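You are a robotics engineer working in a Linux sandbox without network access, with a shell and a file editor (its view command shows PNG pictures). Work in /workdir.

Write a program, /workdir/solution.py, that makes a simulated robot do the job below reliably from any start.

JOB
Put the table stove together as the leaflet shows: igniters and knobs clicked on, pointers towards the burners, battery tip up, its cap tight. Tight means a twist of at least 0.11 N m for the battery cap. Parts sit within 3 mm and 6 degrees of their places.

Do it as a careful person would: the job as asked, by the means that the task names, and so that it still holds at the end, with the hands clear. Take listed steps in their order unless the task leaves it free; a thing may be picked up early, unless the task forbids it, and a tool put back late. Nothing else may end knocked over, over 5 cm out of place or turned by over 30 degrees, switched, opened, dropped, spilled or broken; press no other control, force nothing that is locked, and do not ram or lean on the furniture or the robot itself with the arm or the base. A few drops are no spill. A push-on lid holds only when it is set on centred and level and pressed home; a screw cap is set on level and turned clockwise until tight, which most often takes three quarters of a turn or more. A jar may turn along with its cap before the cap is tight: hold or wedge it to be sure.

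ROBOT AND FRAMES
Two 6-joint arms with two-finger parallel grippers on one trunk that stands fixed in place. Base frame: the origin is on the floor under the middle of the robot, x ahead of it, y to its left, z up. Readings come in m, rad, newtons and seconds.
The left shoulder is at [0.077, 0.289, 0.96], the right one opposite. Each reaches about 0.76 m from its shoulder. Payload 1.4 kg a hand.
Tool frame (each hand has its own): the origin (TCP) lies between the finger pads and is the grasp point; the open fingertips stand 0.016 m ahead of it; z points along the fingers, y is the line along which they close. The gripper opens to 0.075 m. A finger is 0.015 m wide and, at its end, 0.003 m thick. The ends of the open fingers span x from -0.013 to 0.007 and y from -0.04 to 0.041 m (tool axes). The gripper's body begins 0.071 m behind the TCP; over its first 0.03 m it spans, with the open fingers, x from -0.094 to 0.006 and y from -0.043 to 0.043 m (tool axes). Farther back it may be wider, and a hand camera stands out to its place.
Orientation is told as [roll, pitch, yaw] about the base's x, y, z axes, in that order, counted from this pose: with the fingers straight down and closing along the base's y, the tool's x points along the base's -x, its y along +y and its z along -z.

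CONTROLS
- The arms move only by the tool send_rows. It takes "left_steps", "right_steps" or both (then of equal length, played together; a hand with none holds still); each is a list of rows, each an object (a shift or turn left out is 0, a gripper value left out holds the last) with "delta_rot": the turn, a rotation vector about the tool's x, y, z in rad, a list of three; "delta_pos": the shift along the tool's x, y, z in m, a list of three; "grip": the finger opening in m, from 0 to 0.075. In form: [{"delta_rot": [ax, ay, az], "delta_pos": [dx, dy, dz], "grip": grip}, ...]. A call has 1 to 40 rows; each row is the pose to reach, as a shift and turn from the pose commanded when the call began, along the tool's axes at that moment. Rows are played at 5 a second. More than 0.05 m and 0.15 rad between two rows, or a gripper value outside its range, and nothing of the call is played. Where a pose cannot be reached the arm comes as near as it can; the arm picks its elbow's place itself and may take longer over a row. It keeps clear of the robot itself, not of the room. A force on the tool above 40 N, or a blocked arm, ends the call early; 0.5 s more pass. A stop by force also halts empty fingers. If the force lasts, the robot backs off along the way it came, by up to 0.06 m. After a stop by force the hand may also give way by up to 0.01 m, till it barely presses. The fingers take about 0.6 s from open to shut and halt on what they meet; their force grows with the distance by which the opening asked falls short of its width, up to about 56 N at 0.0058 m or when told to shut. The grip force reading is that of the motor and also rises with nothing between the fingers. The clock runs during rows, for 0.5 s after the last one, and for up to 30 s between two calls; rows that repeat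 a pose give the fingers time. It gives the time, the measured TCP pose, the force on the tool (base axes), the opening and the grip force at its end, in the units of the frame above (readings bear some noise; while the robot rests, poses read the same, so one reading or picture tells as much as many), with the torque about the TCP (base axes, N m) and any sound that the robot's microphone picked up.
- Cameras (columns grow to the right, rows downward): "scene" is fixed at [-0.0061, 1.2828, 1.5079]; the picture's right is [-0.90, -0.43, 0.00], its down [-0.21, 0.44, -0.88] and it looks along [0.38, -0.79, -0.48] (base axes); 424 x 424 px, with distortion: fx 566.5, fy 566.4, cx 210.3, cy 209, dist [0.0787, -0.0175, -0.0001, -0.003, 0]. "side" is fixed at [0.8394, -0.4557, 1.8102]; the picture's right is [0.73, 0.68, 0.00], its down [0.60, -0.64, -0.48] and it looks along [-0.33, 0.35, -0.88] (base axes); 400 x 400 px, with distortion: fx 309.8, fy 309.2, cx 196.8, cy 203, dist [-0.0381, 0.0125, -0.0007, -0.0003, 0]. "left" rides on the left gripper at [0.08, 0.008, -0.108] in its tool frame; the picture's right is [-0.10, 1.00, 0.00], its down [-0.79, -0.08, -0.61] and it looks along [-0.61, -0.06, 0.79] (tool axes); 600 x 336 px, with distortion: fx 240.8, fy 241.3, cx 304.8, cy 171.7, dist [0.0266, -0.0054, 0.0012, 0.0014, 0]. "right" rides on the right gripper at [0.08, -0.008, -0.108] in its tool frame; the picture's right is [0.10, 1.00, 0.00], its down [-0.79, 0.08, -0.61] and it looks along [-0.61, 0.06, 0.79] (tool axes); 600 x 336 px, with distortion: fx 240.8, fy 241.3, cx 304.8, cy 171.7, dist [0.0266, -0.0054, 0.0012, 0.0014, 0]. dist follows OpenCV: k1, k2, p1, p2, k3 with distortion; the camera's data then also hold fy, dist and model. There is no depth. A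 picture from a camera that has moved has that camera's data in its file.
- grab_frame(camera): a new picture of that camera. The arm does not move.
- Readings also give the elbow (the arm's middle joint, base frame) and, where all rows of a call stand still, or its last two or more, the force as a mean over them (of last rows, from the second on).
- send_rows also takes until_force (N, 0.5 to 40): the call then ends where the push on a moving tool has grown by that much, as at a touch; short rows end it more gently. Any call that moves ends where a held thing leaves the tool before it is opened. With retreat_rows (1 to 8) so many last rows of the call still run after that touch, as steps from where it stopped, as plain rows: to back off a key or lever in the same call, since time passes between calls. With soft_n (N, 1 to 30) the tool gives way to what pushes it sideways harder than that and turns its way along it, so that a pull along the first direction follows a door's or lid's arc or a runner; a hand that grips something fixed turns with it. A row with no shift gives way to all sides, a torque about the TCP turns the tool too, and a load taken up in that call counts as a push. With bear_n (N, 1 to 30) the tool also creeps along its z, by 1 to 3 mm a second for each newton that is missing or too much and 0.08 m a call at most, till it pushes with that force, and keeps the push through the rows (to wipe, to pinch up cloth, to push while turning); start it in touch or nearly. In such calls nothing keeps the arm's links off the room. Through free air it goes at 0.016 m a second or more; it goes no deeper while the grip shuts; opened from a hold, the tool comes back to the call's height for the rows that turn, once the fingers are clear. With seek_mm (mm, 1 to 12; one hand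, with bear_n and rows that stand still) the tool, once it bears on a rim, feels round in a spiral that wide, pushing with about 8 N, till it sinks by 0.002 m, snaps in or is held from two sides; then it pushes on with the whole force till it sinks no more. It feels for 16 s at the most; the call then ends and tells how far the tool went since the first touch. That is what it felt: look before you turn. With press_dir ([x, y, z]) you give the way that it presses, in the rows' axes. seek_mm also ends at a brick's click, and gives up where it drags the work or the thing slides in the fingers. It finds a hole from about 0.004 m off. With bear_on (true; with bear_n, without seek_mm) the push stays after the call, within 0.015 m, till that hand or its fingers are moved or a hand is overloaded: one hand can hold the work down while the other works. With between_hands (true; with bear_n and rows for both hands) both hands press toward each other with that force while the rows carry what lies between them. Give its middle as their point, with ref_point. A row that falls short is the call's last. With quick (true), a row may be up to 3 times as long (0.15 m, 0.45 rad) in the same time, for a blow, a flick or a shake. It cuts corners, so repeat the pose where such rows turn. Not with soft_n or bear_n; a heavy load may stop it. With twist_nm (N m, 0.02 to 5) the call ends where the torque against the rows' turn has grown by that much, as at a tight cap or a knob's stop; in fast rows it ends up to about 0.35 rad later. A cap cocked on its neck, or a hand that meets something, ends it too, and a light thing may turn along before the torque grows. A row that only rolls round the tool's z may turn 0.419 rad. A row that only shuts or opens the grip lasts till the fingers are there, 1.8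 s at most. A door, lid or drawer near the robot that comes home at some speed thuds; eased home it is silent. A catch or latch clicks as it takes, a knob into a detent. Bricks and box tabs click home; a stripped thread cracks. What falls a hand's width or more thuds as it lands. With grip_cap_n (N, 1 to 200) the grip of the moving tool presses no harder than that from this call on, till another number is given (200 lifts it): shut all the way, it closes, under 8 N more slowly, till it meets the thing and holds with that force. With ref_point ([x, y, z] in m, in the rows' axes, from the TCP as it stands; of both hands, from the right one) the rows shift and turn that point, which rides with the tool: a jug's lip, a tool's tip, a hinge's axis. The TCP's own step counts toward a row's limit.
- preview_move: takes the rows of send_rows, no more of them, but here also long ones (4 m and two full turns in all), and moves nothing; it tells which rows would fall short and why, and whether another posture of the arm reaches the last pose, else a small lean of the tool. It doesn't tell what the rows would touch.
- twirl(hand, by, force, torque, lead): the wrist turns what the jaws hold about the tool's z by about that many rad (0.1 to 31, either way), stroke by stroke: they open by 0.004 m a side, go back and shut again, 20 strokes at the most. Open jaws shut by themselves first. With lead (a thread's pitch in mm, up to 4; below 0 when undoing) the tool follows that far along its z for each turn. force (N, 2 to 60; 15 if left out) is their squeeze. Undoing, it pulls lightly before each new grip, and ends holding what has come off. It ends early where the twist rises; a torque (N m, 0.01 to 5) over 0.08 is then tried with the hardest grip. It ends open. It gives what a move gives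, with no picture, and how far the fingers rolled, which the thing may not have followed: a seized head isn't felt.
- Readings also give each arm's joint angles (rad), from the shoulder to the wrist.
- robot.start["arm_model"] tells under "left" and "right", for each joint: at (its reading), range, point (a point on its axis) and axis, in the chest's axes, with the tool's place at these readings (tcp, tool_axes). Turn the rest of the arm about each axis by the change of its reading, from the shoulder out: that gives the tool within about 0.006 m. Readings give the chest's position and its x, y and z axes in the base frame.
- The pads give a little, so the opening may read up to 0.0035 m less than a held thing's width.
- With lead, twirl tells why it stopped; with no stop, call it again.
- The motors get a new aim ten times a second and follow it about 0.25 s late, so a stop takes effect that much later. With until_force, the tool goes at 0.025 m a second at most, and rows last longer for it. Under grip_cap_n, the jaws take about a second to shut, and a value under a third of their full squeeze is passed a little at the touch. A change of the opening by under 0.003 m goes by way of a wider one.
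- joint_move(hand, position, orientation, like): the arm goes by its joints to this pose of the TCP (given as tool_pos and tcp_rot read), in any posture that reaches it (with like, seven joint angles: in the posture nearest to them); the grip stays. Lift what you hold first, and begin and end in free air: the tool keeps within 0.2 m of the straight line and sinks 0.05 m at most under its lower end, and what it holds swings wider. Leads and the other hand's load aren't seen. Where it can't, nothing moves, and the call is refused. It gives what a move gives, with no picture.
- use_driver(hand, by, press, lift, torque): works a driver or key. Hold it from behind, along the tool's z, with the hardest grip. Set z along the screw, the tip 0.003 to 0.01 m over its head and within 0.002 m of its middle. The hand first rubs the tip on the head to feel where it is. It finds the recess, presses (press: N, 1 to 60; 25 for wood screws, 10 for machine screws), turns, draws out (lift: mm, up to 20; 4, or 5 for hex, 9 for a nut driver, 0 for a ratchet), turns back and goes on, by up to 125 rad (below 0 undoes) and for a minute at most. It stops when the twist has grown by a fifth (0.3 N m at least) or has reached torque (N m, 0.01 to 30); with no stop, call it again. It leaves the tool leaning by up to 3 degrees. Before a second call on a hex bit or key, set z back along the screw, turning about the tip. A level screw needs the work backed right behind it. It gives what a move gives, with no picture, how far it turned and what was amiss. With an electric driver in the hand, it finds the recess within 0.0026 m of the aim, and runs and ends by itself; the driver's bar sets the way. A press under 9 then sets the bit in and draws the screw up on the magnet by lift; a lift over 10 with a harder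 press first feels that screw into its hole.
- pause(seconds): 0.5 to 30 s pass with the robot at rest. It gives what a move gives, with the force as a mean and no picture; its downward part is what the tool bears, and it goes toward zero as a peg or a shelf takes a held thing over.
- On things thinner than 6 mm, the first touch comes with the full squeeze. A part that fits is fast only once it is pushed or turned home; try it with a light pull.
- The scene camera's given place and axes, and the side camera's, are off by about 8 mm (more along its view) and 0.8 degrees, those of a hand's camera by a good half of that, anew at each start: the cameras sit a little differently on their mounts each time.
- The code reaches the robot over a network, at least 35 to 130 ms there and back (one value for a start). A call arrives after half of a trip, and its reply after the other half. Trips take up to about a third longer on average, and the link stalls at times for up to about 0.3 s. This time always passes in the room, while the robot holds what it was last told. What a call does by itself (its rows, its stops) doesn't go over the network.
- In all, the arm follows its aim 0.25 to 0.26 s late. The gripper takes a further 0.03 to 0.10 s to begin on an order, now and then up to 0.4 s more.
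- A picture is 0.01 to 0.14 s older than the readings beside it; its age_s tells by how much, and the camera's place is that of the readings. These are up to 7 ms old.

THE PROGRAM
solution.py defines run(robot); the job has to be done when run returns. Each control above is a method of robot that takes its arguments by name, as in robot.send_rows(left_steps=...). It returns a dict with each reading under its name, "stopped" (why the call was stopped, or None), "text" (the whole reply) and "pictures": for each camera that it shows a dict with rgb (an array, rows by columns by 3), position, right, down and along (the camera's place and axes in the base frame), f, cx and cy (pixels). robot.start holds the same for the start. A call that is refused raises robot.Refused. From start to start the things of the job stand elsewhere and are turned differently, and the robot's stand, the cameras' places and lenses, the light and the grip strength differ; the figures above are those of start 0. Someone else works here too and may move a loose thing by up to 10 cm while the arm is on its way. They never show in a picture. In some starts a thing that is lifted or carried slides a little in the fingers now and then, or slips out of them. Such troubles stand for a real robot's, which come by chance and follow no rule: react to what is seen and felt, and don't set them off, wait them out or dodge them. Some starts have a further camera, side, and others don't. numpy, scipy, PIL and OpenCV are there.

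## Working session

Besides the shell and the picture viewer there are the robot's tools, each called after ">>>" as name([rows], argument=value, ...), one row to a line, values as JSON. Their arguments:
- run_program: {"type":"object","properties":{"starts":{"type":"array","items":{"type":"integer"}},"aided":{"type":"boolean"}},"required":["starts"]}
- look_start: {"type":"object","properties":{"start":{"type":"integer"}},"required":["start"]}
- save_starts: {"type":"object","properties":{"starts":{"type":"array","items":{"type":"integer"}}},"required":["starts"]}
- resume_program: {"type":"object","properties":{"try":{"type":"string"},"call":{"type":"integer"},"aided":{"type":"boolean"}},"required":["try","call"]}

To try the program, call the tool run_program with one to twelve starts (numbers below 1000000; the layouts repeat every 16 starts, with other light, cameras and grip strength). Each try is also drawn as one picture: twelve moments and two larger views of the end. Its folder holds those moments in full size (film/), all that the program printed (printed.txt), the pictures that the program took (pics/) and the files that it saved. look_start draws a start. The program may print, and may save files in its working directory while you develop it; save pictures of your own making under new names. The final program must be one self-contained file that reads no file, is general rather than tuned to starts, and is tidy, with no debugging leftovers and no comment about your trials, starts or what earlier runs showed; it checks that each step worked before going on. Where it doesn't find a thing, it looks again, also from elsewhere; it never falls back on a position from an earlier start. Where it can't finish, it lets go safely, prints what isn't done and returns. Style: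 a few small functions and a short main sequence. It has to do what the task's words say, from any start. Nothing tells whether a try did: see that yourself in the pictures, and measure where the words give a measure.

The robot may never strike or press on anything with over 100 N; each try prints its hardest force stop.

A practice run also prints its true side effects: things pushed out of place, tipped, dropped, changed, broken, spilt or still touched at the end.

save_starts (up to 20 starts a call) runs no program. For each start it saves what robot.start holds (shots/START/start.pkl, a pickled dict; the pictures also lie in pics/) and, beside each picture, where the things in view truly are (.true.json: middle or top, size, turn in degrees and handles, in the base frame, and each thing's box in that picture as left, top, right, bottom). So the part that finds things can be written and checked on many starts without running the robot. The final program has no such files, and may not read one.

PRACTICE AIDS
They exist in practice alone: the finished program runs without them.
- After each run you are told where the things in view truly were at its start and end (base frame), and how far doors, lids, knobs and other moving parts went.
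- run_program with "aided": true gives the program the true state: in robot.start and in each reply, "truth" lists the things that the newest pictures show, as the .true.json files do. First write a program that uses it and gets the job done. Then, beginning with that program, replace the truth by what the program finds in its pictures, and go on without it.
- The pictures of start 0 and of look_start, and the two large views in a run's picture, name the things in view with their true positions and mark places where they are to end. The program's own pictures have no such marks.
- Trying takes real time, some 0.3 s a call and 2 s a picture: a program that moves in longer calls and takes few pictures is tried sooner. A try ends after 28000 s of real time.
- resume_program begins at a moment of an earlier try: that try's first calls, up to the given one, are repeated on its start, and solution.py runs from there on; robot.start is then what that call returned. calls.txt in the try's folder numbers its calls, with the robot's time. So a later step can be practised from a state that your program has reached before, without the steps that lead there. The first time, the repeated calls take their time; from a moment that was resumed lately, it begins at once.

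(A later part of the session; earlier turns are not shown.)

```bash
cd /workdir && for s in 31 47 111; do echo "#### $s"; grep -v "  stove" runs/011_start$s/trace.txt | cut -c1-150; done
```

```text
#### 31
54 stock 18 scap:0.88 lcap:0.88 lsupp:0.86 lring:0.85 kcoll:0.85 kcoll:0.84 ssupp:0.80 kknob:0.79 bcap:0.75 sring:0.73 lbase:0.68 lring:0.66 sring:0.6
54 == 0 large spill ring cpu 21
59  inspect True 0.59 moved 4.1 1.3 4.1 at 554.4 212.9 748.9 tilt 0
61   recheck 0.58 sur 1.8 step 1.0 -0.3 0.1 
62   appr -0.4 -0.1 -0.6 | -0.0 0.2 -0.4
63   recheck 0.55 sur 1.1 step 0.2 0.2 0.1 
64   appr -0.6 0.1 1.1 | 0.0 0.2 -0.1
65   recheck 0.57 sur 1.4 step -0.2 0.5 0.3 
67  picked left z 749.1 pitch 10 gap 2.8
69   load 0.61 sur 4.2 step 3.8 1.7 2.4 at -2.2 6.9 30.0 tilt 0.7 gap 2.8
70   appr -3.9 2.0 -6.6 | 0.7 0.7 -0.1
71   load 0.59 sur 4.2 step 3.7 1.7 2.7 at -4.2 4.3 20.5 tilt 1.5 gap 2.8
72   appr -0.7 2.6 -1.0 | 0.5 0.1 0.3
73   load 0.58 sur 1.8 step 3.9 1.7 3.1 at 0.3 3.1 15.7 tilt 0.8 gap 2.8 SLID
74   appr -2.7 0.6 -2.5 | 0.4 0.7 0.1
75   load 0.61 sur 0.5 step 0.1 -0.0 0.2 at -2.4 0.8 13.8 tilt 0.7 gap 2.8
76   appr 1.1 0.9 -1.8 | -0.2 0.0 0.0
77   load 0.58 sur 0.3 step 0.1 -0.1 0.0 at 0.9 0.9 14.1 tilt 0.3 gap 2.8
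78   appr -0.6 0.2 -0.0 | 0.3 0.1 -0.1
79   appr 1.0 -1.0 4.0 | -0.2 -0.3 -0.1
81   send {'bear_n': 6, 'seek_mm': 5} t182 F 8.8 0.4 10.5 Mz -0.13   went 0.4 -0.1 -0.2
82   load 0.51 sur 1.2 step -0.0 0.2 -0.1 at 0.3 -0.8 0.1 tilt 0.1 gap 2.8
85  sits True 0.68 -0.2 -0.3 0.5 tilt 0.2 droop -0.3 -1.8 4.9 -8.0 0.8 5.1
85 == 1 small spill ring cpu 24
90  inspect True 0.53 moved 0.3 -0.3 2.0 at 525.8 -342.3 748.4 tilt 0
92   recheck 0.06 sur 0.6 step -0.6 -0.1 -0.2 
92 TROUBLE pick it has been moved
100  inspect True 0.55 moved -0.4 -9.5 0.4 at 485.9 -390.0 748.9 tilt 0
100  inspect True 0.55 moved -40.0 -47.7 0.5 at 485.9 -390.0 748.9 tilt 0
102   recheck 0.68 sur 2.0 step -0.8 0.0 0.2 
103   appr -1.5 0.8 -1.1 | -0.1 0.2 0.1
104   recheck 0.60 sur 2.4 step -0.1 0.1 0.5 
105   appr 0.0 -0.7 1.1 | 0.2 -0.2 0.0
106   recheck 0.63 sur 2.5 step -0.3 0.0 0.1 
108  picked right z 749.5 pitch 15 gap 3.2
110   load 0.73 sur 4.7 step 1.2 -5.3 0.4 at -0.5 -6.5 29.8 tilt 2.8 gap 3.2
111   appr -2.4 -2.5 -4.6 | -1.1 0.9 -0.1
112   load 0.72 sur 4.7 step 1.1 -5.3 0.3 at -3.3 -1.7 22.4 tilt 1.5 gap 3.2
113   appr -1.7 0.4 -3.0 | -0.3 0.3 -0.1
114   load 0.67 sur 4.8 step 1.1 -5.3 0.5 at -1.8 0.4 13.2 tilt 0.5 gap 3.2
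115   appr -0.2 -0.0 -0.9 | -0.3 0.1 -0.2
116   load 0.72 sur 4.7 step 1.0 -5.3 0.3 at -0.4 -0.3 15.1 tilt 0.3 gap 3.2
117   appr -0.5 -0.3 -0.8 | 0.2 0.3 0.4
119   ease 0.5 -0.6 2.0
119   send {'bear_n': 6, 'seek_mm': 5} t268 F 2.8 -3.4 8.4 Mz 0.14   went -0.3 -1.2 -0.6
120   load 0.58 sur 4.8 step 1.4 -5.1 -0.2 at 0.6 0.8 3.9 tilt 4.0 gap 3.2
123  sits True 0.69 0.5 0.1 0.3 tilt 1.1 droop 1.2 1.9 -4.1 1.0 1.0 3.4
123 == 10 large pan support cpu 29
128  inspect True 0.77 moved 2.0 -1.8 3.3 at 537.9 406.2 751.4 tilt 0
130   recheck 0.90 sur 0.7 step 0.0 0.1 0.4 
131   appr 0.2 0.4 -0.4 | 0.2 -0.3 0.5
132   recheck 0.89 sur 0.5 step 0.0 0.0 0.0 
133   appr 0.4 -0.6 0.5 | 0.1 -0.2 -0.3
134   recheck 0.89 sur 0.5 step 0.1 0.1 -0.1 
136  picked left z 751.8 pitch 15 gap 5.7
138   load 0.88 sur 0.6 step 0.3 -0.3 0.5 at -13.5 2.6 26.0 tilt 2.9 gap 5.7 yaw 0.3
139   appr -6.5 6.0 -10.4 | 1.6 2.1 -0.1
140   load 0.90 sur 0.7 step 0.3 -0.3 0.6 at -9.0 7.9 17.2 tilt 2.8 gap 5.7 yaw -0.1
141   appr -6.4 6.0 1.0 | 1.4 1.7 0.1
142   load 0.90 sur 0.7 step 0.3 -0.3 0.6 at -8.8 7.7 16.5 tilt 2.3 gap 5.7 yaw -0.0
143   appr -7.6 7.1 -1.5 | 1.6 1.8 0.1
144   load 0.90 sur 1.7 step 0.6 -0.8 1.4 at -8.7 8.0 15.3 tilt 1.2 gap 5.7 yaw -0.0
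145   appr 1.4 -3.4 -3.1 | -0.6 -0.3 0.3
146   load 0.85 sur 1.6 step 0.6 -0.7 1.3 at 2.1 -4.1 15.0 tilt 0.8 gap 5.7 yaw 0.3
147   appr -0.2 -1.1 -4.1 | 0.1 0.6 -0.2
148   appr -0.0 -0.3 -4.5 | 0.1 0.2 -0.1
150   ease 0.5 0.6 2.0
150   send {'bear_n': 6, 'seek_mm': 5} t340 F -8.9 8.0 5.9 Mz -0.12   went 0.8 0.0 -0.4
151   load 0.70 sur 1.1 step 0.4 -0.3 -0.1 at 0.7 -0.8 0.5 tilt 1.0 gap 5.7 yaw -0.1
154  sits True 0.84 0.8 -0.7 0.5 tilt 0.5 droop -1.8 2.2 -2.6 1.8 -2.0 2.0
154 == 11 small pan support cpu 32
159  inspect True 0.75 moved 2.9 -1.3 1.3 at 531.8 -525.7 750.5 tilt 0
161   recheck 0.90 sur 1.4 step -1.1 0.6 0.3 
162   appr -1.2 0.6 -0.1 | 0.2 0.2 -0.1
163   recheck 0.89 sur 2.1 step -0.8 -0.5 -0.7 
164   appr -1.8 0.2 -0.5 | -0.0 0.5 -0.1
165   recheck 0.92 sur 1.0 step -0.2 0.3 -0.3 
167  picked right z 750.2 pitch 10 gap 5.7
169   load 0.87 sur 0.6 step -0.5 -0.4 -0.0 at -6.7 -0.7 23.4 tilt 2.7 gap 5.7 yaw -0.4
170   appr -3.6 -0.3 -8.9 | -0.7 1.5 -0.1
171   load 0.87 sur 0.6 step -0.5 -0.4 -0.1 at -4.6 -0.5 20.2 tilt 1.5 gap 5.7 yaw -0.1
172   appr -0.4 1.1 -4.4 | -0.0 0.4 -0.1
173   load 0.83 sur 0.7 step -0.5 -0.4 -0.0 at -0.9 0.5 12.6 tilt 0.5 gap 5.7 yaw -0.1
174   appr -0.9 0.3 0.5 | 0.1 0.2 0.2
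175   load 0.86 sur 0.7 step -0.5 -0.4 -0.1 at -1.0 0.6 18.4 tilt 0.1 gap 5.7 yaw 0.2
176   appr -0.4 -0.3 1.4 | -0.1 -0.1 -0.2
178   send {'bear_n': 6, 'seek_mm': 5} t404 F 5.3 0.8 5.3 Mz 0.02   went -1.0 -0.7 0.1
179   load 0.73 sur 2.7 step -1.4 -1.2 -1.7 at -0.1 0.6 2.5 tilt 1.4 gap 5.7 yaw 1.1
182  sits True 0.88 -0.1 0.5 0.4 tilt 0.2 droop 1.1 1.4 -4.9 -6.4 -1.5 1.2
#### 47
54 stock 18 lcap:0.87 scap:0.87 lsupp:0.85 lring:0.85 kcoll:0.84 kcoll:0.84 sring:0.82 kknob:0.80 ssupp:0.79 bcap:0.74 bbatt:0.70 sring:0.66 lbase:0.6
54 == 2 igniter cpu 23
60  inspect True 0.52 moved -1.7 -0.3 -2.3 at 325.9 -153.4 746.6 tilt 0
62   recheck 0.51 sur 1.3 step 1.8 1.3 4.9 
63   appr -0.3 1.1 -1.7 | 0.3 -0.0 -0.0
64   recheck 0.32 sur 0.2 step 0.0 -0.1 0.0 
66  picked left z 751.5 pitch 30 gap 10.5
68   load 0.51 sur 0.8 step 0.5 -0.4 0.7 at 2.5 3.9 32.7 tilt 0.7 gap 10.5
69   appr 0.3 -0.0 -0.1 | 0.0 -0.1 0.1
70   load 0.48 sur 0.8 step 0.4 -0.3 0.6 at 0.4 0.5 25.1 tilt 0.2 gap 10.4
71   appr 0.6 0.4 0.4 | -0.1 -0.1 -0.2
72   load 0.49 sur 0.8 step 0.5 -0.3 0.6 at 0.6 0.2 14.2 tilt 0.1 gap 10.4
73   appr 0.0 -0.2 2.0 | -0.2 -0.2 0.2
75   send {'bear_n': 20, 'seek_mm': 5} t162 F -2.4 0.8 2.3 Mz 0.02 stopped in row 3 (left hand): it sank and bears again, or is held from two sides; t
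76   load 0.52 sur 0.6 step 0.8 -0.5 1.1 at 0.7 -0.8 0.6 tilt 2.1 gap 10.4 SLID
79  sits True 0.52 0.5 -0.8 0.1 tilt 0.1 droop -0.2 -1.9 -1.2 0.0 -1.5 0.8
79 == 3 igniter cpu 26
84  inspect True 0.58 moved -0.8 -0.5 -0.3 at 244.5 -102.8 739.1 tilt 0
86   ease 2.3 3.9 0.4
86   send  t186 F 0.0 -0.8 2.1 Mz -0.05 row 16 (row 16: the arm would meet the robot's body; short by 0.009 m and 0.0 rad)  []
86 TROUBLE go the arm was stopped: row 16 (row 16: the arm would meet the robot's body; short by 0.009 m and 0.0 rad)
86 TROUBLE pick the arm was stopped: row 16 (row 16: the arm would meet the robot's body; short by 0.009 m and 0.0 rad)
90  inspect True 0.52 moved 0.2 -0.5 -0.1 at 244.7 -103.3 739.1 tilt 0
92   recheck 0.42 sur 1.6 step 1.2 0.9 0.8 
93   appr -2.8 -1.8 -2.2 | -0.5 0.4 0.1
94   recheck 0.44 sur 0.8 step 0.1 0.2 0.5 
95   appr -1.8 -1.6 -1.3 | -0.4 0.3 0.2
96   recheck 0.43 sur 0.6 step 0.1 0.2 0.1 
97   appr 1.3 -0.8 -0.7 | 0.1 0.0 -0.2
98   recheck 0.49 sur 0.5 step 0.1 0.2 0.0 
100  picked right z 740.2 pitch 10 gap 11.0
102   load 0.56 sur 0.5 step 0.5 0.0 0.2 at 0.6 0.6 40.8 tilt 1.2 gap 11.0
103   appr 1.0 1.7 3.2 | 0.5 -0.5 0.3
104   load 0.61 sur 0.4 step 0.4 0.0 0.2 at 1.1 2.2 29.2 tilt 0.6 gap 11.0
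105   appr -0.1 0.3 1.3 | -0.2 -0.0 -0.1
106   load 0.57 sur 0.5 step 0.5 0.0 0.3 at -0.3 0.3 15.1 tilt 0.2 gap 11.0
107   appr -0.1 -0.1 1.3 | -0.2 -0.1 -0.1
109   send {'bear_n': 20, 'seek_mm': 5} t224 F -0.5 -0.5 4.0 Mz 0.01 stopped in row 3 (right hand): it sank and bears again, or is held from two sides
110   load 0.69 sur 0.7 step -0.5 0.0 0.3 at -2.0 -0.2 0.9 tilt 4.2 gap 11.0 SLID
113  sits True 0.59 0.4 -0.4 -0.0 tilt 0.3 droop 0.3 -9.0 -5.3 1.2 1.1 2.3
#### 111
54 stock 18 lcap:0.86 lsupp:0.80 lring:0.78 ssupp:0.77 kcoll:0.66 scap:0.60 lring:0.60 sbase:0.58 bcap:0.57 kknob:0.53 lbase:0.53 kcoll:0.50 sring:0.4
54 == 1 small spill ring cpu 21
58  inspect True 0.52 moved -2.0 1.2 1.0 at 529.2 -339.4 751.2 tilt 0
60   recheck 0.63 sur 4.1 step -3.0 -0.3 -2.5 
61   appr -4.0 1.9 -3.4 | 0.3 0.8 0.4
62   recheck 0.56 sur 3.8 step -1.3 0.8 -1.2 
63   appr 0.5 -0.7 0.6 | -0.2 -0.0 0.1
64   recheck 0.61 sur 2.8 step -0.5 0.4 -0.8 
66  picked right z 748.1 pitch 15 gap 3.3
68   load 0.68 sur 4.3 step 0.9 -4.8 -1.1 at -5.5 -12.2 31.1 tilt 1.9 gap 3.3
69   appr -2.1 -2.5 -3.1 | -0.9 0.5 -0.3
70   load 0.70 sur 4.3 step 0.8 -4.8 -0.9 at -2.1 -2.9 25.1 tilt 1.2 gap 3.3
71   appr 0.5 0.1 0.2 | -0.0 -0.2 -0.1
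72   load 0.68 sur 4.1 step 0.8 -4.7 -0.8 at 0.8 0.3 17.2 tilt 0.6 gap 3.3
73   appr 0.1 -1.3 7.2 | 0.7 -0.2 -0.4
75   send {'bear_n': 6, 'seek_mm': 5} t157 F -0.1 0.3 0.9 Mz -0.04 stopped in row 3 (right hand): it sank and bears again, or is held from two sides; 
76   load 0.56 sur 4.0 step 1.1 -4.5 -0.3 at -0.1 1.3 3.6 tilt 2.0 gap 3.3
79  sits True 0.64 1.4 0.4 0.3 tilt 0.7 droop -1.1 -4.6 -1.2 -4.4 -2.2 4.9
79 == 2 igniter cpu 24
82   ease 1.5 -4.9 0.1
82   send  t172 F -0.7 -1.4 2.4 Mz 0.05 row 28 (row 28: the arm would meet the robot's body; short by 0.004 m and 0.0 rad)  []
82 TROUBLE go the arm was stopped: row 28 (row 28: the arm would meet the robot's body; short by 0.004 m and 0.0 rad)
82 TROUBLE inspect the arm was stopped: row 28 (row 28: the arm would meet the robot's body; short by 0.004 m and 0.0 rad)
82 TROUBLE find the arm was stopped: row 28 (row 28: the arm would meet the robot's body; short by 0.004 m and 0.0 rad)
85  inspect True 0.40 moved -19.1 -7.4 -3.7 at 244.4 -101.0 740.7 tilt 0
87   recheck 0.42 sur 1.0 step 0.2 -0.5 0.9 
88   appr -1.3 0.0 -1.0 | 0.1 -0.1 -0.1
89   recheck 0.34 sur 0.6 step -0.3 -0.2 -0.1 
90   appr -0.1 1.2 0.0 | 0.3 0.1 -0.0
91   recheck 0.33 sur 0.8 step -0.1 -0.4 -0.0 
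93  picked left z 741.4 pitch 15 gap 10.6
95   load 0.61 sur 0.5 step 0.7 -0.4 0.1 at 4.2 3.9 36.6 tilt 3.0 gap 10.6 SLID
96   appr 0.7 0.3 1.4 | -0.2 -0.3 0.0
97   load 0.61 sur 0.2 step 0.0 -0.0 -0.0 at 1.3 0.9 27.3 tilt 0.6 gap 10.6
98   appr -0.6 1.0 -2.0 | -0.2 0.2 -0.1
99   load 0.62 sur 0.1 step 0.0 -0.0 -0.0 at -0.8 0.8 11.4 tilt 0.3 gap 10.6
100   appr -1.7 0.2 2.9 | 0.1 0.2 -0.2
102   send {'bear_n': 20, 'seek_mm': 5} t209 F -0.8 -0.7 1.9 Mz -0.04 stopped in row 3 (left hand): it sank and bears again, or is held from two sides
103   load 0.49 sur 0.1 step 0.1 -0.1 0.0 at 0.7 -0.4 -0.2 tilt 0.8 gap 10.6
106  sits True 0.53 0.3 -0.7 0.1 tilt 0.1 droop -1.7 -0.8 -1.1 -2.6 -1.3 0.2
106 == 4 large burner base cpu 28
110  inspect True 0.49 moved 1.1 -0.1 2.6 at 428.6 175.6 749.7 tilt 0
112   recheck 0.58 sur 1.3 step -0.2 -1.2 0.5 
113   appr 0.6 0.5 -0.0 | 0.2 0.1 -0.1
114   recheck 0.63 sur 1.1 step 0.3 0.3 -0.3 
115   appr -0.9 -0.1 -1.4 | 0.1 0.2 0.0
116   recheck 0.60 sur 0.6 step 0.0 0.1 0.0 
118  picked left z 749.9 pitch 20 gap 56.4
120   load 0.61 sur 0.5 step -0.1 -0.1 0.4 at -1.0 2.6 33.7 tilt 0.9 gap 56.4
121   appr 0.3 3.4 -2.0 | -0.1 0.1 0.3
122   load 0.60 sur 0.5 step -0.1 -0.1 0.4 at 0.9 4.4 23.7 tilt 0.0 gap 56.4
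123   appr -0.6 3.6 -2.8 | 0.2 0.7 0.2
124   load 0.60 sur 0.5 step -0.0 -0.2 0.4 at -1.6 3.1 10.8 tilt 0.7 gap 56.4
125   appr -1.3 -4.3 2.1 | -0.1 -0.1 -0.6
126   load 0.61 sur 0.5 step -0.1 -0.1 0.4 at -0.7 -3.4 16.3 tilt 0.1 gap 56.4
127   appr -1.6 0.8 -6.0 | 0.3 0.1 0.1
128   load 0.59 sur 0.5 step 0.1 -0.2 0.3 at -1.2 0.6 8.0 tilt 0.1 gap 56.4
129   appr 0.2 0.0 3.2 | -0.0 0.0 -0.2
130   appr 1.6 -1.9 3.6 | -0.4 -0.5 0.3
132   send {'bear_n': 6, 'seek_mm': 5} t276 F 3.7 -0.5 11.9 Mz -0.09   went 0.5 -0.4 -0.3
133   load 0.51 sur 0.7 step -0.0 -0.1 0.6 at 1.0 -0.4 0.8 tilt 1.1 gap 56.4
136  sits True 0.62 0.5 -0.2 -0.1 tilt 0.3 droop -2.2 -5.4 2.1 -6.0 -3.3 1.3
```

```bash
cd /workdir && for s in 95; do echo "#### $s"; grep -v "  stove" runs/011_start$s/trace.txt | cut -c1-150 | head -150; done
```

```text
#### 95
54 stock 17 lcap:0.87 lring:0.82 lsupp:0.82 ssupp:0.77 kcoll:0.69 sbase:0.61 lring:0.61 scap:0.58 lbase:0.55 kknob:0.55 sring:0.47 kcoll:0.47 bcap:0.4
54 == 16 battery cpu 23
58  inspect False 0.37 moved 0.0 0.0 0.0 at 319.1 -278.7 740.0 tilt 0
64  search 3 True 0.34 325.0 -281.0 774.2
68  inspect True 0.33 moved -10.8 4.1 -0.4 at 314.2 -276.9 749.3 tilt 0
70   recheck 0.52 sur 2.5 step 1.5 -1.3 3.9 
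71   appr -2.7 0.3 -2.8 | -0.1 0.7 0.3
72   recheck 0.62 sur 1.0 step 0.2 0.6 -0.7 
73   appr -1.0 0.8 -1.0 | 0.1 0.1 -0.0
74   recheck 0.60 sur 0.8 step 0.0 0.4 -0.3 
76  picked right z 752.0 pitch 5 gap 12.5
78   load 0.84 sur 0.6 step 0.8 0.4 -0.0 at 1.8 0.0 77.5 tilt 4.0 gap 12.5 SLID
79   appr -0.4 -1.0 2.3 | -0.1 -0.2 0.2
80   load 0.80 sur 0.1 step -0.0 0.0 0.0 at -0.3 -1.1 65.3 tilt 0.2 gap 12.5
81   appr 1.5 0.5 1.7 | 0.3 0.1 0.1
82   load 0.85 sur 0.2 step 0.0 0.0 0.0 at 1.4 0.6 52.7 tilt 0.2 gap 12.5
83   appr 0.4 0.7 1.6 | 0.2 -0.3 -0.1
84   load 0.86 sur 0.2 step 0.0 -0.0 0.0 at 0.7 0.9 52.6 tilt 0.5 gap 12.5
85   appr 0.5 0.5 9.0 | 0.4 -0.3 0.0
87   ease 1.1 -1.2 1.6
87   send {'bear_n': 6, 'seek_mm': 5} t192 F -4.5 -6.5 3.9 Mz 0.13   went -1.1 0.3 0.1
88   load 0.85 sur 0.2 step -0.0 0.0 0.0 at -0.3 1.6 53.3 tilt 1.5 gap 12.5
90   load 0.85 sur 0.2 step 0.0 0.0 0.0 at -2.5 -1.2 56.5 tilt 0.9 gap 12.5
91   appr -0.3 -0.3 -0.8 | 0.1 -0.2 -0.1
92   load 0.82 sur 0.2 step 0.0 0.1 0.0 at -0.1 -0.2 62.2 tilt 0.3 gap 12.5
93   appr -0.4 -0.3 1.5 | -0.1 -0.2 -0.1
94   load 0.83 sur 0.2 step -0.0 0.1 0.1 at -0.3 -0.5 52.5 tilt 0.1 gap 12.5
95   appr 0.1 -0.5 8.8 | 0.1 -0.0 -0.1
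97   ease 0.9 -1.5 1.4
97   send {'bear_n': 6, 'seek_mm': 5} t220 F -4.2 -6.7 4.8 Mz 0.06   went -1.0 0.4 0.1
98   load 0.86 sur 0.2 step 0.0 0.1 0.1 at -0.8 -0.0 53.1 tilt 1.2 gap 12.5
100   load 0.85 sur 0.2 step 0.0 0.1 0.1 at -0.7 -2.5 57.8 tilt 0.7 gap 12.5
101   appr 1.6 1.2 -0.8 | 0.2 -0.1 0.2
102   load 0.83 sur 0.1 step 0.0 0.1 0.0 at 1.7 1.5 62.2 tilt 0.3 gap 12.5
103   appr 0.1 -0.7 1.5 | -0.3 0.2 0.0
104   load 0.78 sur 0.3 step 0.0 0.1 0.1 at -0.1 -0.9 52.6 tilt 0.3 gap 12.5
105   appr 0.1 -0.6 9.1 | -0.1 0.0 -0.0
107   ease 0.9 -1.4 1.2
107   send {'bear_n': 6, 'seek_mm': 5} t247 F -4.5 -6.9 4.3 Mz 0.08   went -1.8 0.9 0.1
108   load 0.87 sur 0.2 step 0.0 0.1 0.1 at -1.4 0.4 53.1 tilt 1.1 gap 12.5
109 TROUBLE place it did not go home
111   load 0.85 sur 0.5 step 0.2 0.1 0.0 at -78.4 -205.1 -2.3 tilt 0.9 gap 12.5
112   appr -1.3 -0.5 -3.8 | 0.1 0.5 0.1
113   load 0.84 sur 0.5 step 0.2 0.1 0.0 at -74.1 -203.4 -9.9 tilt 0.5 gap 12.5
114   appr -1.3 -0.5 -0.6 | 0.0 0.1 -0.5
115   load 0.70 sur 0.4 step 0.2 0.1 0.1 at -74.0 -203.6 -18.6 tilt 0.4 gap 12.5
116   appr -0.3 -0.1 0.3 | 0.0 0.1 0.1
117   load 0.70 sur 0.5 step 0.2 0.1 0.0 at -73.0 -203.0 -17.6 tilt 0.2 gap 12.5
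118   appr -0.5 -0.2 0.3 | 0.0 -0.1 -0.4
124  inspect True 0.48 moved -1.9 -0.3 0.5 at 312.0 -277.4 749.0 tilt 0
126   recheck 0.53 sur 1.0 step -0.1 0.9 0.2 
127   appr 0.3 -2.1 0.5 | -0.3 0.1 -0.3
128   recheck 0.58 sur 2.1 step -0.3 1.1 0.1 
129   appr -0.0 -0.9 -0.5 | 0.1 0.1 0.2
130   recheck 0.62 sur 0.8 step -0.2 0.3 -0.1 
132  picked right z 749.3 pitch 5 gap 12.7
134   load 0.84 sur 1.1 step 0.2 0.1 -0.0 at 3.1 2.2 75.7 tilt 2.7 gap 12.7
135   appr -0.2 2.5 4.5 | 0.3 -0.6 -0.0
136   load 0.74 sur 0.4 step -0.2 -0.1 -0.2 at -0.7 2.3 67.4 tilt 1.1 gap 12.7
137   appr -6.7 -2.9 0.5 | -1.0 1.9 0.1
138   load 0.80 sur 0.7 step 0.4 0.2 0.5 at -6.4 -2.9 52.2 tilt 1.7 gap 12.7 SLID
139   appr 2.4 1.4 0.7 | 0.4 -0.8 0.2
140   load 0.85 sur 0.4 step -0.2 -0.1 -0.0 at 2.8 1.7 51.7 tilt 0.3 gap 12.7
141   appr 0.8 -0.7 0.9 | -0.0 -0.3 -0.4
142   load 0.84 sur 0.5 step -0.2 -0.0 -0.0 at 1.0 -0.7 51.9 tilt 0.2 gap 12.7
143   appr 0.8 -0.5 8.5 | 0.1 -0.2 0.1
145   send {'bear_n': 6, 'seek_mm': 5} t318 F 7.3 3.0 8.5 Mz 0.08   went -0.7 -1.5 0.2
146   load 0.89 sur 0.4 step -0.2 -0.1 -0.1 at 0.3 -0.1 52.2 tilt 3.0 gap 12.7
148   load 0.87 sur 0.3 step -0.2 -0.1 -0.1 at -0.4 -1.3 58.4 tilt 2.6 gap 12.7
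149   appr -0.4 1.0 -2.1 | 0.2 0.2 0.1
150   load 0.83 sur 0.4 step -0.1 -0.1 -0.1 at -0.6 1.2 60.9 tilt 0.3 gap 12.7
151   appr 0.3 0.1 0.6 | -0.1 -0.1 0.1
152   load 0.83 sur 0.5 step -0.2 -0.1 -0.0 at 0.3 0.1 51.6 tilt 0.1 gap 12.7
153   appr 0.6 0.0 8.2 | 0.2 0.0 -0.0
155   ease 0.9 -1.4 1.5
155   send {'bear_n': 6, 'seek_mm': 5} t346 F -4.4 -6.5 4.8 Mz 0.07   went -1.1 0.5 0.0
156   load 0.86 sur 0.5 step -0.2 -0.1 -0.0 at -0.0 1.0 52.2 tilt 1.0 gap 12.7
158   load 0.83 sur 0.4 step -0.1 -0.1 -0.1 at 0.1 -0.6 59.3 tilt 0.9 gap 12.7
159   appr 0.1 0.6 0.5 | 0.0 -0.3 0.1
160   load 0.83 sur 0.5 step -0.2 -0.1 -0.1 at 0.3 0.6 63.4 tilt 0.1 gap 12.7
161   appr -1.2 -0.3 0.8 | -0.0 0.1 -0.0
162   load 0.83 sur 0.4 step -0.2 -0.1 -0.0 at -1.2 -0.3 51.8 tilt 0.1 gap 12.7
163   appr 0.2 -0.4 0.9 | 0.0 0.1 -0.1
164   load 0.86 sur 0.4 step -0.2 -0.1 -0.0 at 0.0 -0.3 51.9 tilt 0.2 gap 12.7
165   appr 0.2 -0.2 8.4 | 0.2 -0.0 -0.2
167   ease 1.3 -1.6 1.4
167   send {'bear_n': 6, 'seek_mm': 5} t377 F -4.0 -6.0 4.8 Mz 0.06   went -1.2 0.4 0.0
168   load 0.84 sur 0.4 step -0.2 -0.1 -0.0 at -0.4 0.3 52.1 tilt 1.4 gap 12.7
169 TROUBLE place it did not go home
171   load 0.86 sur 0.3 step 0.1 -0.1 -0.0 at -79.2 -206.5 -0.9 tilt 0.5 gap 12.7
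172   appr 0.1 -1.5 -2.6 | 0.0 0.4 0.0
173   load 0.86 sur 0.3 step 0.1 -0.1 0.0 at -74.6 -205.0 -8.6 tilt 0.3 gap 12.7
174   appr -1.6 -0.6 -1.5 | -0.1 -0.1 -0.4
175   load 0.71 sur 0.3 step 0.0 -0.1 -0.0 at -76.3 -204.5 -19.7 tilt 0.1 gap 12.7
176   appr -0.2 0.8 0.4 | -0.0 0.2 -0.1
177   load 0.76 sur 0.3 step 0.1 -0.0 -0.0 at -75.0 -202.7 -17.6 tilt 0.2 gap 12.7
178   appr 0.3 -0.3 0.6 | -0.1 0.1 0.3
184  inspect True 0.48 moved -2.1 -0.9 1.0 at 310.1 -278.7 749.6 tilt 0
186   recheck 0.52 sur 1.0 step -0.1 1.0 0.3 
187   appr 0.3 1.5 0.3 | 0.3 0.2 0.3
188   recheck 0.59 sur 1.3 step -0.4 0.4 -0.7 
189   appr -0.0 0.1 0.3 | 0.0 -0.3 -0.0
190   recheck 0.63 sur 1.1 step -0.2 0.5 -0.1 
192  picked right z 749.3 pitch 5 gap 12.5
194   load 0.84 sur 1.3 step 0.5 0.2 0.0 at 2.0 -1.5 75.9 tilt 3.1 gap 12.5
195   appr -2.0 -0.9 0.2 | -0.5 -0.0 -0.5
196   load 0.78 sur 1.0 step 0.4 0.2 0.0 at -2.3 -1.4 63.2 tilt 0.8 gap 12.5
197   appr 1.4 1.5 0.8 | 0.3 -0.3 0.3
198   load 0.76 sur 0.2 step 0.0 0.0 -0.1 at 0.8 1.3 51.7 tilt 1.0 gap 12.5
199   appr 0.2 1.5 2.8 | 0.5 0.0 0.1
200   load 0.82 sur 0.5 step 0.8 0.2 -0.1 at 2.1 2.5 53.8 tilt 2.9 gap 12.5 SLID
201   appr 0.0 -0.4 0.7 | -0.2 -0.2 0.1
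202   load 0.82 sur 0.2 step -0.0 0.1 0.0 at 0.1 -0.5 51.7 tilt 0.2 gap 12.5
203   appr 0.3 -0.1 8.3 | -0.0 -0.1 0.0
205   send {'bear_n': 6, 'seek_mm': 5} t449 F 6.7 5.1 9.7 Mz 0.02   went -1.0 -1.3 0.2
206   load 0.87 sur 0.1 step 0.0 -0.0 -0.0 at -1.0 0.7 52.2 tilt 3.1 gap 12.5
208   load 0.84 sur 0.2 step 0.1 -0.0 -0.0 at -1.9 -0.9 57.9 tilt 2.8 gap 12.5
209   appr -0.4 -0.8 -2.6 | -0.2 0.2 -0.1
210   load 0.83 sur 0.1 step 0.1 0.0 -0.0 at -0.7 -0.9 60.4 tilt 0.4 gap 12.5
211   appr 1.0 0.2 1.3 | 0.1 -0.3 -0.2
212   load 0.83 sur 0.1 step 0.1 0.0 0.0 at 1.4 0.3 52.3 tilt 0.4 gap 12.5
213   appr -1.0 -0.9 0.6 | -0.2 0.3 0.0
214   load 0.82 sur 0.2 step 0.0 0.1 0.0 at -1.4 -1.1 51.6 tilt 0.6 gap 12.5
215   appr 0.3 0.8 0.7 | 0.1 -0.2 0.2
216   load 0.86 sur 0.1 step 0.0 -0.0 -0.0 at 0.5 0.8 51.7 tilt 0.1 gap 12.5
217   appr 0.5 0.6 8.3 | 0.3 0.0 -0.1
219   send {'bear_n': 6, 'seek_mm': 5} t483 F 5.7 3.8 8.6 Mz 0.04   went -0.9 -1.6 0.1
220   load 0.87 sur 0.2 step 0.0 -0.0 -0.0 at -0.6 1.9 51.9 tilt 2.8 gap 12.5
222   load 0.81 sur 0.2 step 0.0 -0.1 -0.0 at 0.8 1.6 57.8 tilt 2.8 gap 12.5
223   appr 1.1 0.1 -1.7 | 0.1 -0.4 0.2
224   load 0.85 sur 0.5 step -0.2 -0.1 -0.1 at 0.8 0.2 61.3 tilt 0.6 gap 12.5
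225   appr -0.3 -1.6 0.6 | -0.3 0.6 -0.3
226   load 0.84 sur 0.1 step -0.0 0.1 -0.0 at -0.3 -1.7 51.7 tilt 0.3 gap 12.5
227   appr -0.1 -0.2 0.4 | 0.2 -0.3 0.0
228   load 0.86 sur 0.1 step 0.0 0.0 0.0 at 0.2 -0.1 51.4 tilt 0.3 gap 12.5
229   appr 0.2 -0.1 8.1 | 0.2 -0.1 0.0
231   send {'bear_n': 6, 'seek_mm': 5} t513 F 5.6 3.0 10.1 Mz 0.04   went -0.8 -1.3 0.1
232   load 0.86 sur 0.1 step 0.0 -0.0 -0.0 at -0.8 1.1 51.9 tilt 2.8 gap 12.5
233 TROUBLE place it did not go home
235   load 0.88 sur 0.5 step 0.3 0.0 0.0 at -79.5 -204.8 1.9 tilt 0.1 gap 12.5
236   appr 0.1 1.0 -1.4 | 0.1 0.2 0.1
237   load 0.85 sur 0.5 step 0.3 0.1 0.0 at -76.9 -203.8 -6.9 tilt 0.3 gap 12.5
238   appr -0.9 0.4 -1.4 | 0.1 -0.1 0.1
239   load 0.74 sur 0.5 step 0.2 0.1 0.0 at -77.4 -204.4 -18.8 tilt 0.1 gap 12.5
240   appr 0.3 0.2 0.3 | 0.1 0.1 -0.0
242 TROUBLE fit_part battery: it did not go home
242 == 17 battery cap cpu 39
246  inspect True 0.65 moved 0.1 4.0 1.1 at 275.3 -369.4 748.6 tilt 0
248   recheck 0.72 sur 1.6 step 1.1 0.9 -0.4 
249   appr -1.0 -0.0 -0.1 | -0.3 -0.0 -0.4
```

```bash
cd /workdir && grep -v "  stove" runs/011_start95/trace.txt | cut -c1-170 | sed -n '151,235p'; H=110 S=400 python dev/lk.py 011_start95:76-88,98,146
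```

```text
250   recheck 0.61 sur 1.1 step 0.6 0.0 -0.5 
251   appr -0.3 -0.1 0.1 | 0.1 -0.0 -0.0
252   recheck 0.57 sur 0.9 step 0.3 -0.1 -0.5 
254  picked right z 747.3 pitch 5 gap 31.8
256   load 0.74 sur 1.0 step 0.2 0.4 -0.2 at -1.4 3.7 43.5 tilt 2.6 gap 31.8
257   appr -1.4 -0.9 0.8 | -0.2 0.0 0.1
258   load 0.72 sur 1.0 step 0.2 0.4 -0.2 at -1.4 -1.0 30.8 tilt 0.2 gap 31.8
259   appr 1.8 3.4 1.7 | 0.6 -0.4 0.0
260   load 0.72 sur 1.0 step 0.2 0.3 -0.2 at 1.9 3.6 19.8 tilt 0.7 gap 31.8
261   appr 0.1 0.9 0.2 | 0.0 0.0 0.2
262   load 0.73 sur 1.0 step 0.2 0.3 -0.2 at 0.0 0.8 18.1 tilt 0.0 gap 31.8
263   appr -0.4 -0.6 5.3 | -0.3 -0.0 0.1
265   ease 1.4 -0.9 1.4
265   send {'bear_n': 6, 'seek_mm': 5} t583 F 0.8 -2.5 6.0 Mz 0.04   went -0.3 -0.2 -0.7
266   load 0.77 sur 1.1 step 0.2 0.4 -0.2 at -0.1 0.1 15.3 tilt 2.8 gap 31.8
268   load 0.74 sur 1.1 step 0.2 0.4 -0.2 at -0.5 -0.9 24.8 tilt 2.2 gap 31.8
269   appr -1.5 0.0 -0.7 | 0.0 -0.0 0.2
270   load 0.69 sur 1.1 step 0.2 0.3 -0.2 at -1.4 0.0 29.3 tilt 0.2 gap 31.8
271   appr 0.8 1.4 1.7 | -0.2 -0.2 0.1
272   load 0.74 sur 1.1 step 0.2 0.4 -0.2 at 0.9 1.3 19.7 tilt 0.2 gap 31.8
273   appr 1.3 -0.5 -0.3 | 0.3 -0.0 -0.0
274   load 0.72 sur 0.9 step 0.1 0.2 -0.2 at 1.2 -0.6 17.8 tilt 0.1 gap 31.8
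275   appr -0.2 -1.4 -1.4 | -0.2 0.3 0.0
276   load 0.75 sur 1.1 step 0.2 0.4 -0.2 at -0.3 -1.2 16.5 tilt 0.2 gap 31.8
277   appr -1.9 -0.3 -0.6 | -0.1 0.3 -0.2
278   appr 0.2 -0.4 5.6 | -0.3 -0.1 -0.1
280   ease 1.3 -1.0 1.7
280   send {'bear_n': 6, 'seek_mm': 5} t619 F -4.5 -5.8 6.6 Mz 0.08   went -0.6 0.1 -0.6
281   load 0.76 sur 1.1 step 0.2 0.4 -0.2 at -0.2 0.2 15.3 tilt 2.7 gap 31.8
283   load 0.73 sur 1.1 step 0.2 0.4 -0.2 at 0.5 -1.0 26.3 tilt 2.6 gap 31.8
284   appr 1.1 1.1 2.0 | 0.3 -0.4 0.2
285   load 0.73 sur 1.2 step 0.2 0.4 -0.3 at 1.3 1.3 31.9 tilt 0.6 gap 31.8
286   appr -0.0 -0.3 -1.1 | -0.2 -0.0 -0.2
287   load 0.75 sur 1.2 step 0.2 0.4 -0.3 at 0.0 -0.5 16.9 tilt 0.3 gap 31.8
288   appr 0.0 -0.3 5.1 | -0.3 -0.0 0.1
290   ease 1.4 -1.1 1.2
290   send {'bear_n': 6, 'seek_mm': 5} t647 F 2.1 -1.9 4.6 Mz 0.05   went -0.5 -0.3 -0.8
291   load 0.76 sur 1.2 step 0.2 0.3 -0.2 at -0.2 -0.1 15.1 tilt 2.7 gap 31.8
292 TROUBLE place it did not go home
294   load 0.71 sur 0.8 step 0.7 -0.5 -0.9 at -116.7 -296.4 -36.3 tilt 1.2 gap 31.8 SLID
295   appr -3.5 1.0 -2.2 | 0.4 0.8 0.5
296   load 0.72 sur 0.4 step -0.0 0.1 -0.0 at -115.4 -294.4 -45.7 tilt 0.4 gap 31.8
297   appr 1.7 -1.2 0.4 | -0.3 -0.4 0.1
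298   load 0.73 sur 0.2 step -0.0 0.1 -0.0 at -109.9 -296.8 -55.0 tilt 0.1 gap 31.8
299   appr -1.5 0.5 -0.7 | 0.3 0.5 -0.3
300   load 0.72 sur 0.3 step -0.0 0.1 -0.0 at -113.4 -294.9 -56.1 tilt 0.4 gap 31.8
301   appr 0.7 -0.6 -0.1 | -0.0 -0.3 -0.0
302   load 0.74 sur 0.2 step -0.0 0.0 -0.0 at -110.9 -296.2 -55.6 tilt 0.1 gap 31.8
303   appr 0.7 -1.0 0.5 | -0.3 0.0 -0.4
309  inspect True 0.66 moved -1.9 -0.7 1.2 at 274.0 -371.2 749.3 tilt 0
311   recheck 0.73 sur 1.6 step 0.8 1.0 -0.9 
312   appr 0.2 0.1 0.1 | 0.1 -0.0 0.3
313   recheck 0.63 sur 1.3 step 0.4 -0.2 -0.9 
314   appr 0.1 -0.7 0.1 | 0.0 0.2 -0.2
315   recheck 0.60 sur 0.9 step 0.4 0.1 -0.5 
317  picked right z 747.3 pitch 5 gap 32.1
319   load 0.74 sur 0.8 step 0.2 0.3 -0.2 at -0.9 4.3 42.7 tilt 2.3 gap 32.1
320   appr -0.7 0.7 1.6 | 0.0 -0.1 -0.1
321   load 0.72 sur 1.0 step 0.1 0.3 -0.3 at -0.7 0.8 31.5 tilt 0.2 gap 32.1
322   appr 1.7 1.7 1.8 | 0.4 -0.4 -0.1
323   load 0.76 sur 0.7 step 0.1 0.2 -0.2 at 1.9 1.7 19.8 tilt 0.4 gap 32.1
324   appr -0.1 0.8 0.6 | -0.1 -0.2 0.3
325   load 0.77 sur 0.8 step 0.1 0.3 -0.2 at -0.0 0.8 18.6 tilt 0.3 gap 32.1
326   appr -1.1 -0.4 5.1 | -0.1 0.0 0.3
328   send {'bear_n': 6, 'seek_mm': 5} t720 F 4.5 3.2 8.8 Mz 0.02   went 0.0 -0.5 -0.9
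329   load 0.75 sur 0.7 step 0.1 0.2 -0.1 at -0.7 -0.3 15.0 tilt 3.3 gap 32.1
331   load 0.75 sur 0.9 step 0.1 0.3 -0.2 at -1.8 -2.1 23.9 tilt 2.8 gap 32.1
332   appr -1.3 -0.5 -1.9 | -0.1 0.2 0.2
333   load 0.73 sur 0.9 step 0.1 0.3 -0.2 at -1.4 -0.6 28.1 tilt 0.2 gap 32.1
334   appr 0.6 1.0 0.7 | 0.0 -0.2 -0.1
335   load 0.76 sur 0.8 step 0.1 0.3 -0.2 at 0.7 1.0 18.7 tilt 0.1 gap 32.1
336   appr -0.3 0.4 -0.3 | 0.0 0.1 0.2
337   load 0.75 sur 0.7 step 0.1 0.2 -0.2 at -4.1 -2.0 15.2 tilt 0.9 gap 32.1
338   appr 0.2 0.3 0.8 | 0.2 -0.1 -0.1
339   load 0.68 sur 0.7 step 0.1 0.2 -0.2 at 0.7 0.7 19.1 tilt 0.4 gap 32.1
340   appr 0.6 -0.9 2.7 | -0.2 -0.2 -0.2
342   ease 1.7 -1.3 1.6
342   send {'bear_n': 6, 'seek_mm': 5} t754 F -2.9 -6.7 5.6 Mz 0.08   went -0.6 0.1 -0.3
343   load 0.74 sur 0.8 step 0.1 0.2 -0.2 at 1.5 -0.3 13.4 tilt 3.3 gap 32.1
345   load 0.71 sur 0.8 step 0.1 0.3 -0.2 at 0.7 -2.5 24.6 tilt 2.7 gap 32.1
346   appr -2.1 -2.7 -2.2 | -0.8 0.4 0.0
347   load 0.74 sur 1.0 step 0.1 0.3 -0.3 at -4.2 -4.3 26.2 tilt 1.1 gap 32.1
348   appr 0.7 0.2 1.3 | 0.4 -0.1 -0.0
349   load 0.68 sur 0.9 step 0.1 0.2 -0.2 at 1.4 0.6 19.7 tilt 0.4 gap 32.1
350   appr 0.7 0.9 -0.1 | 0.1 -0.1 -0.0
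```

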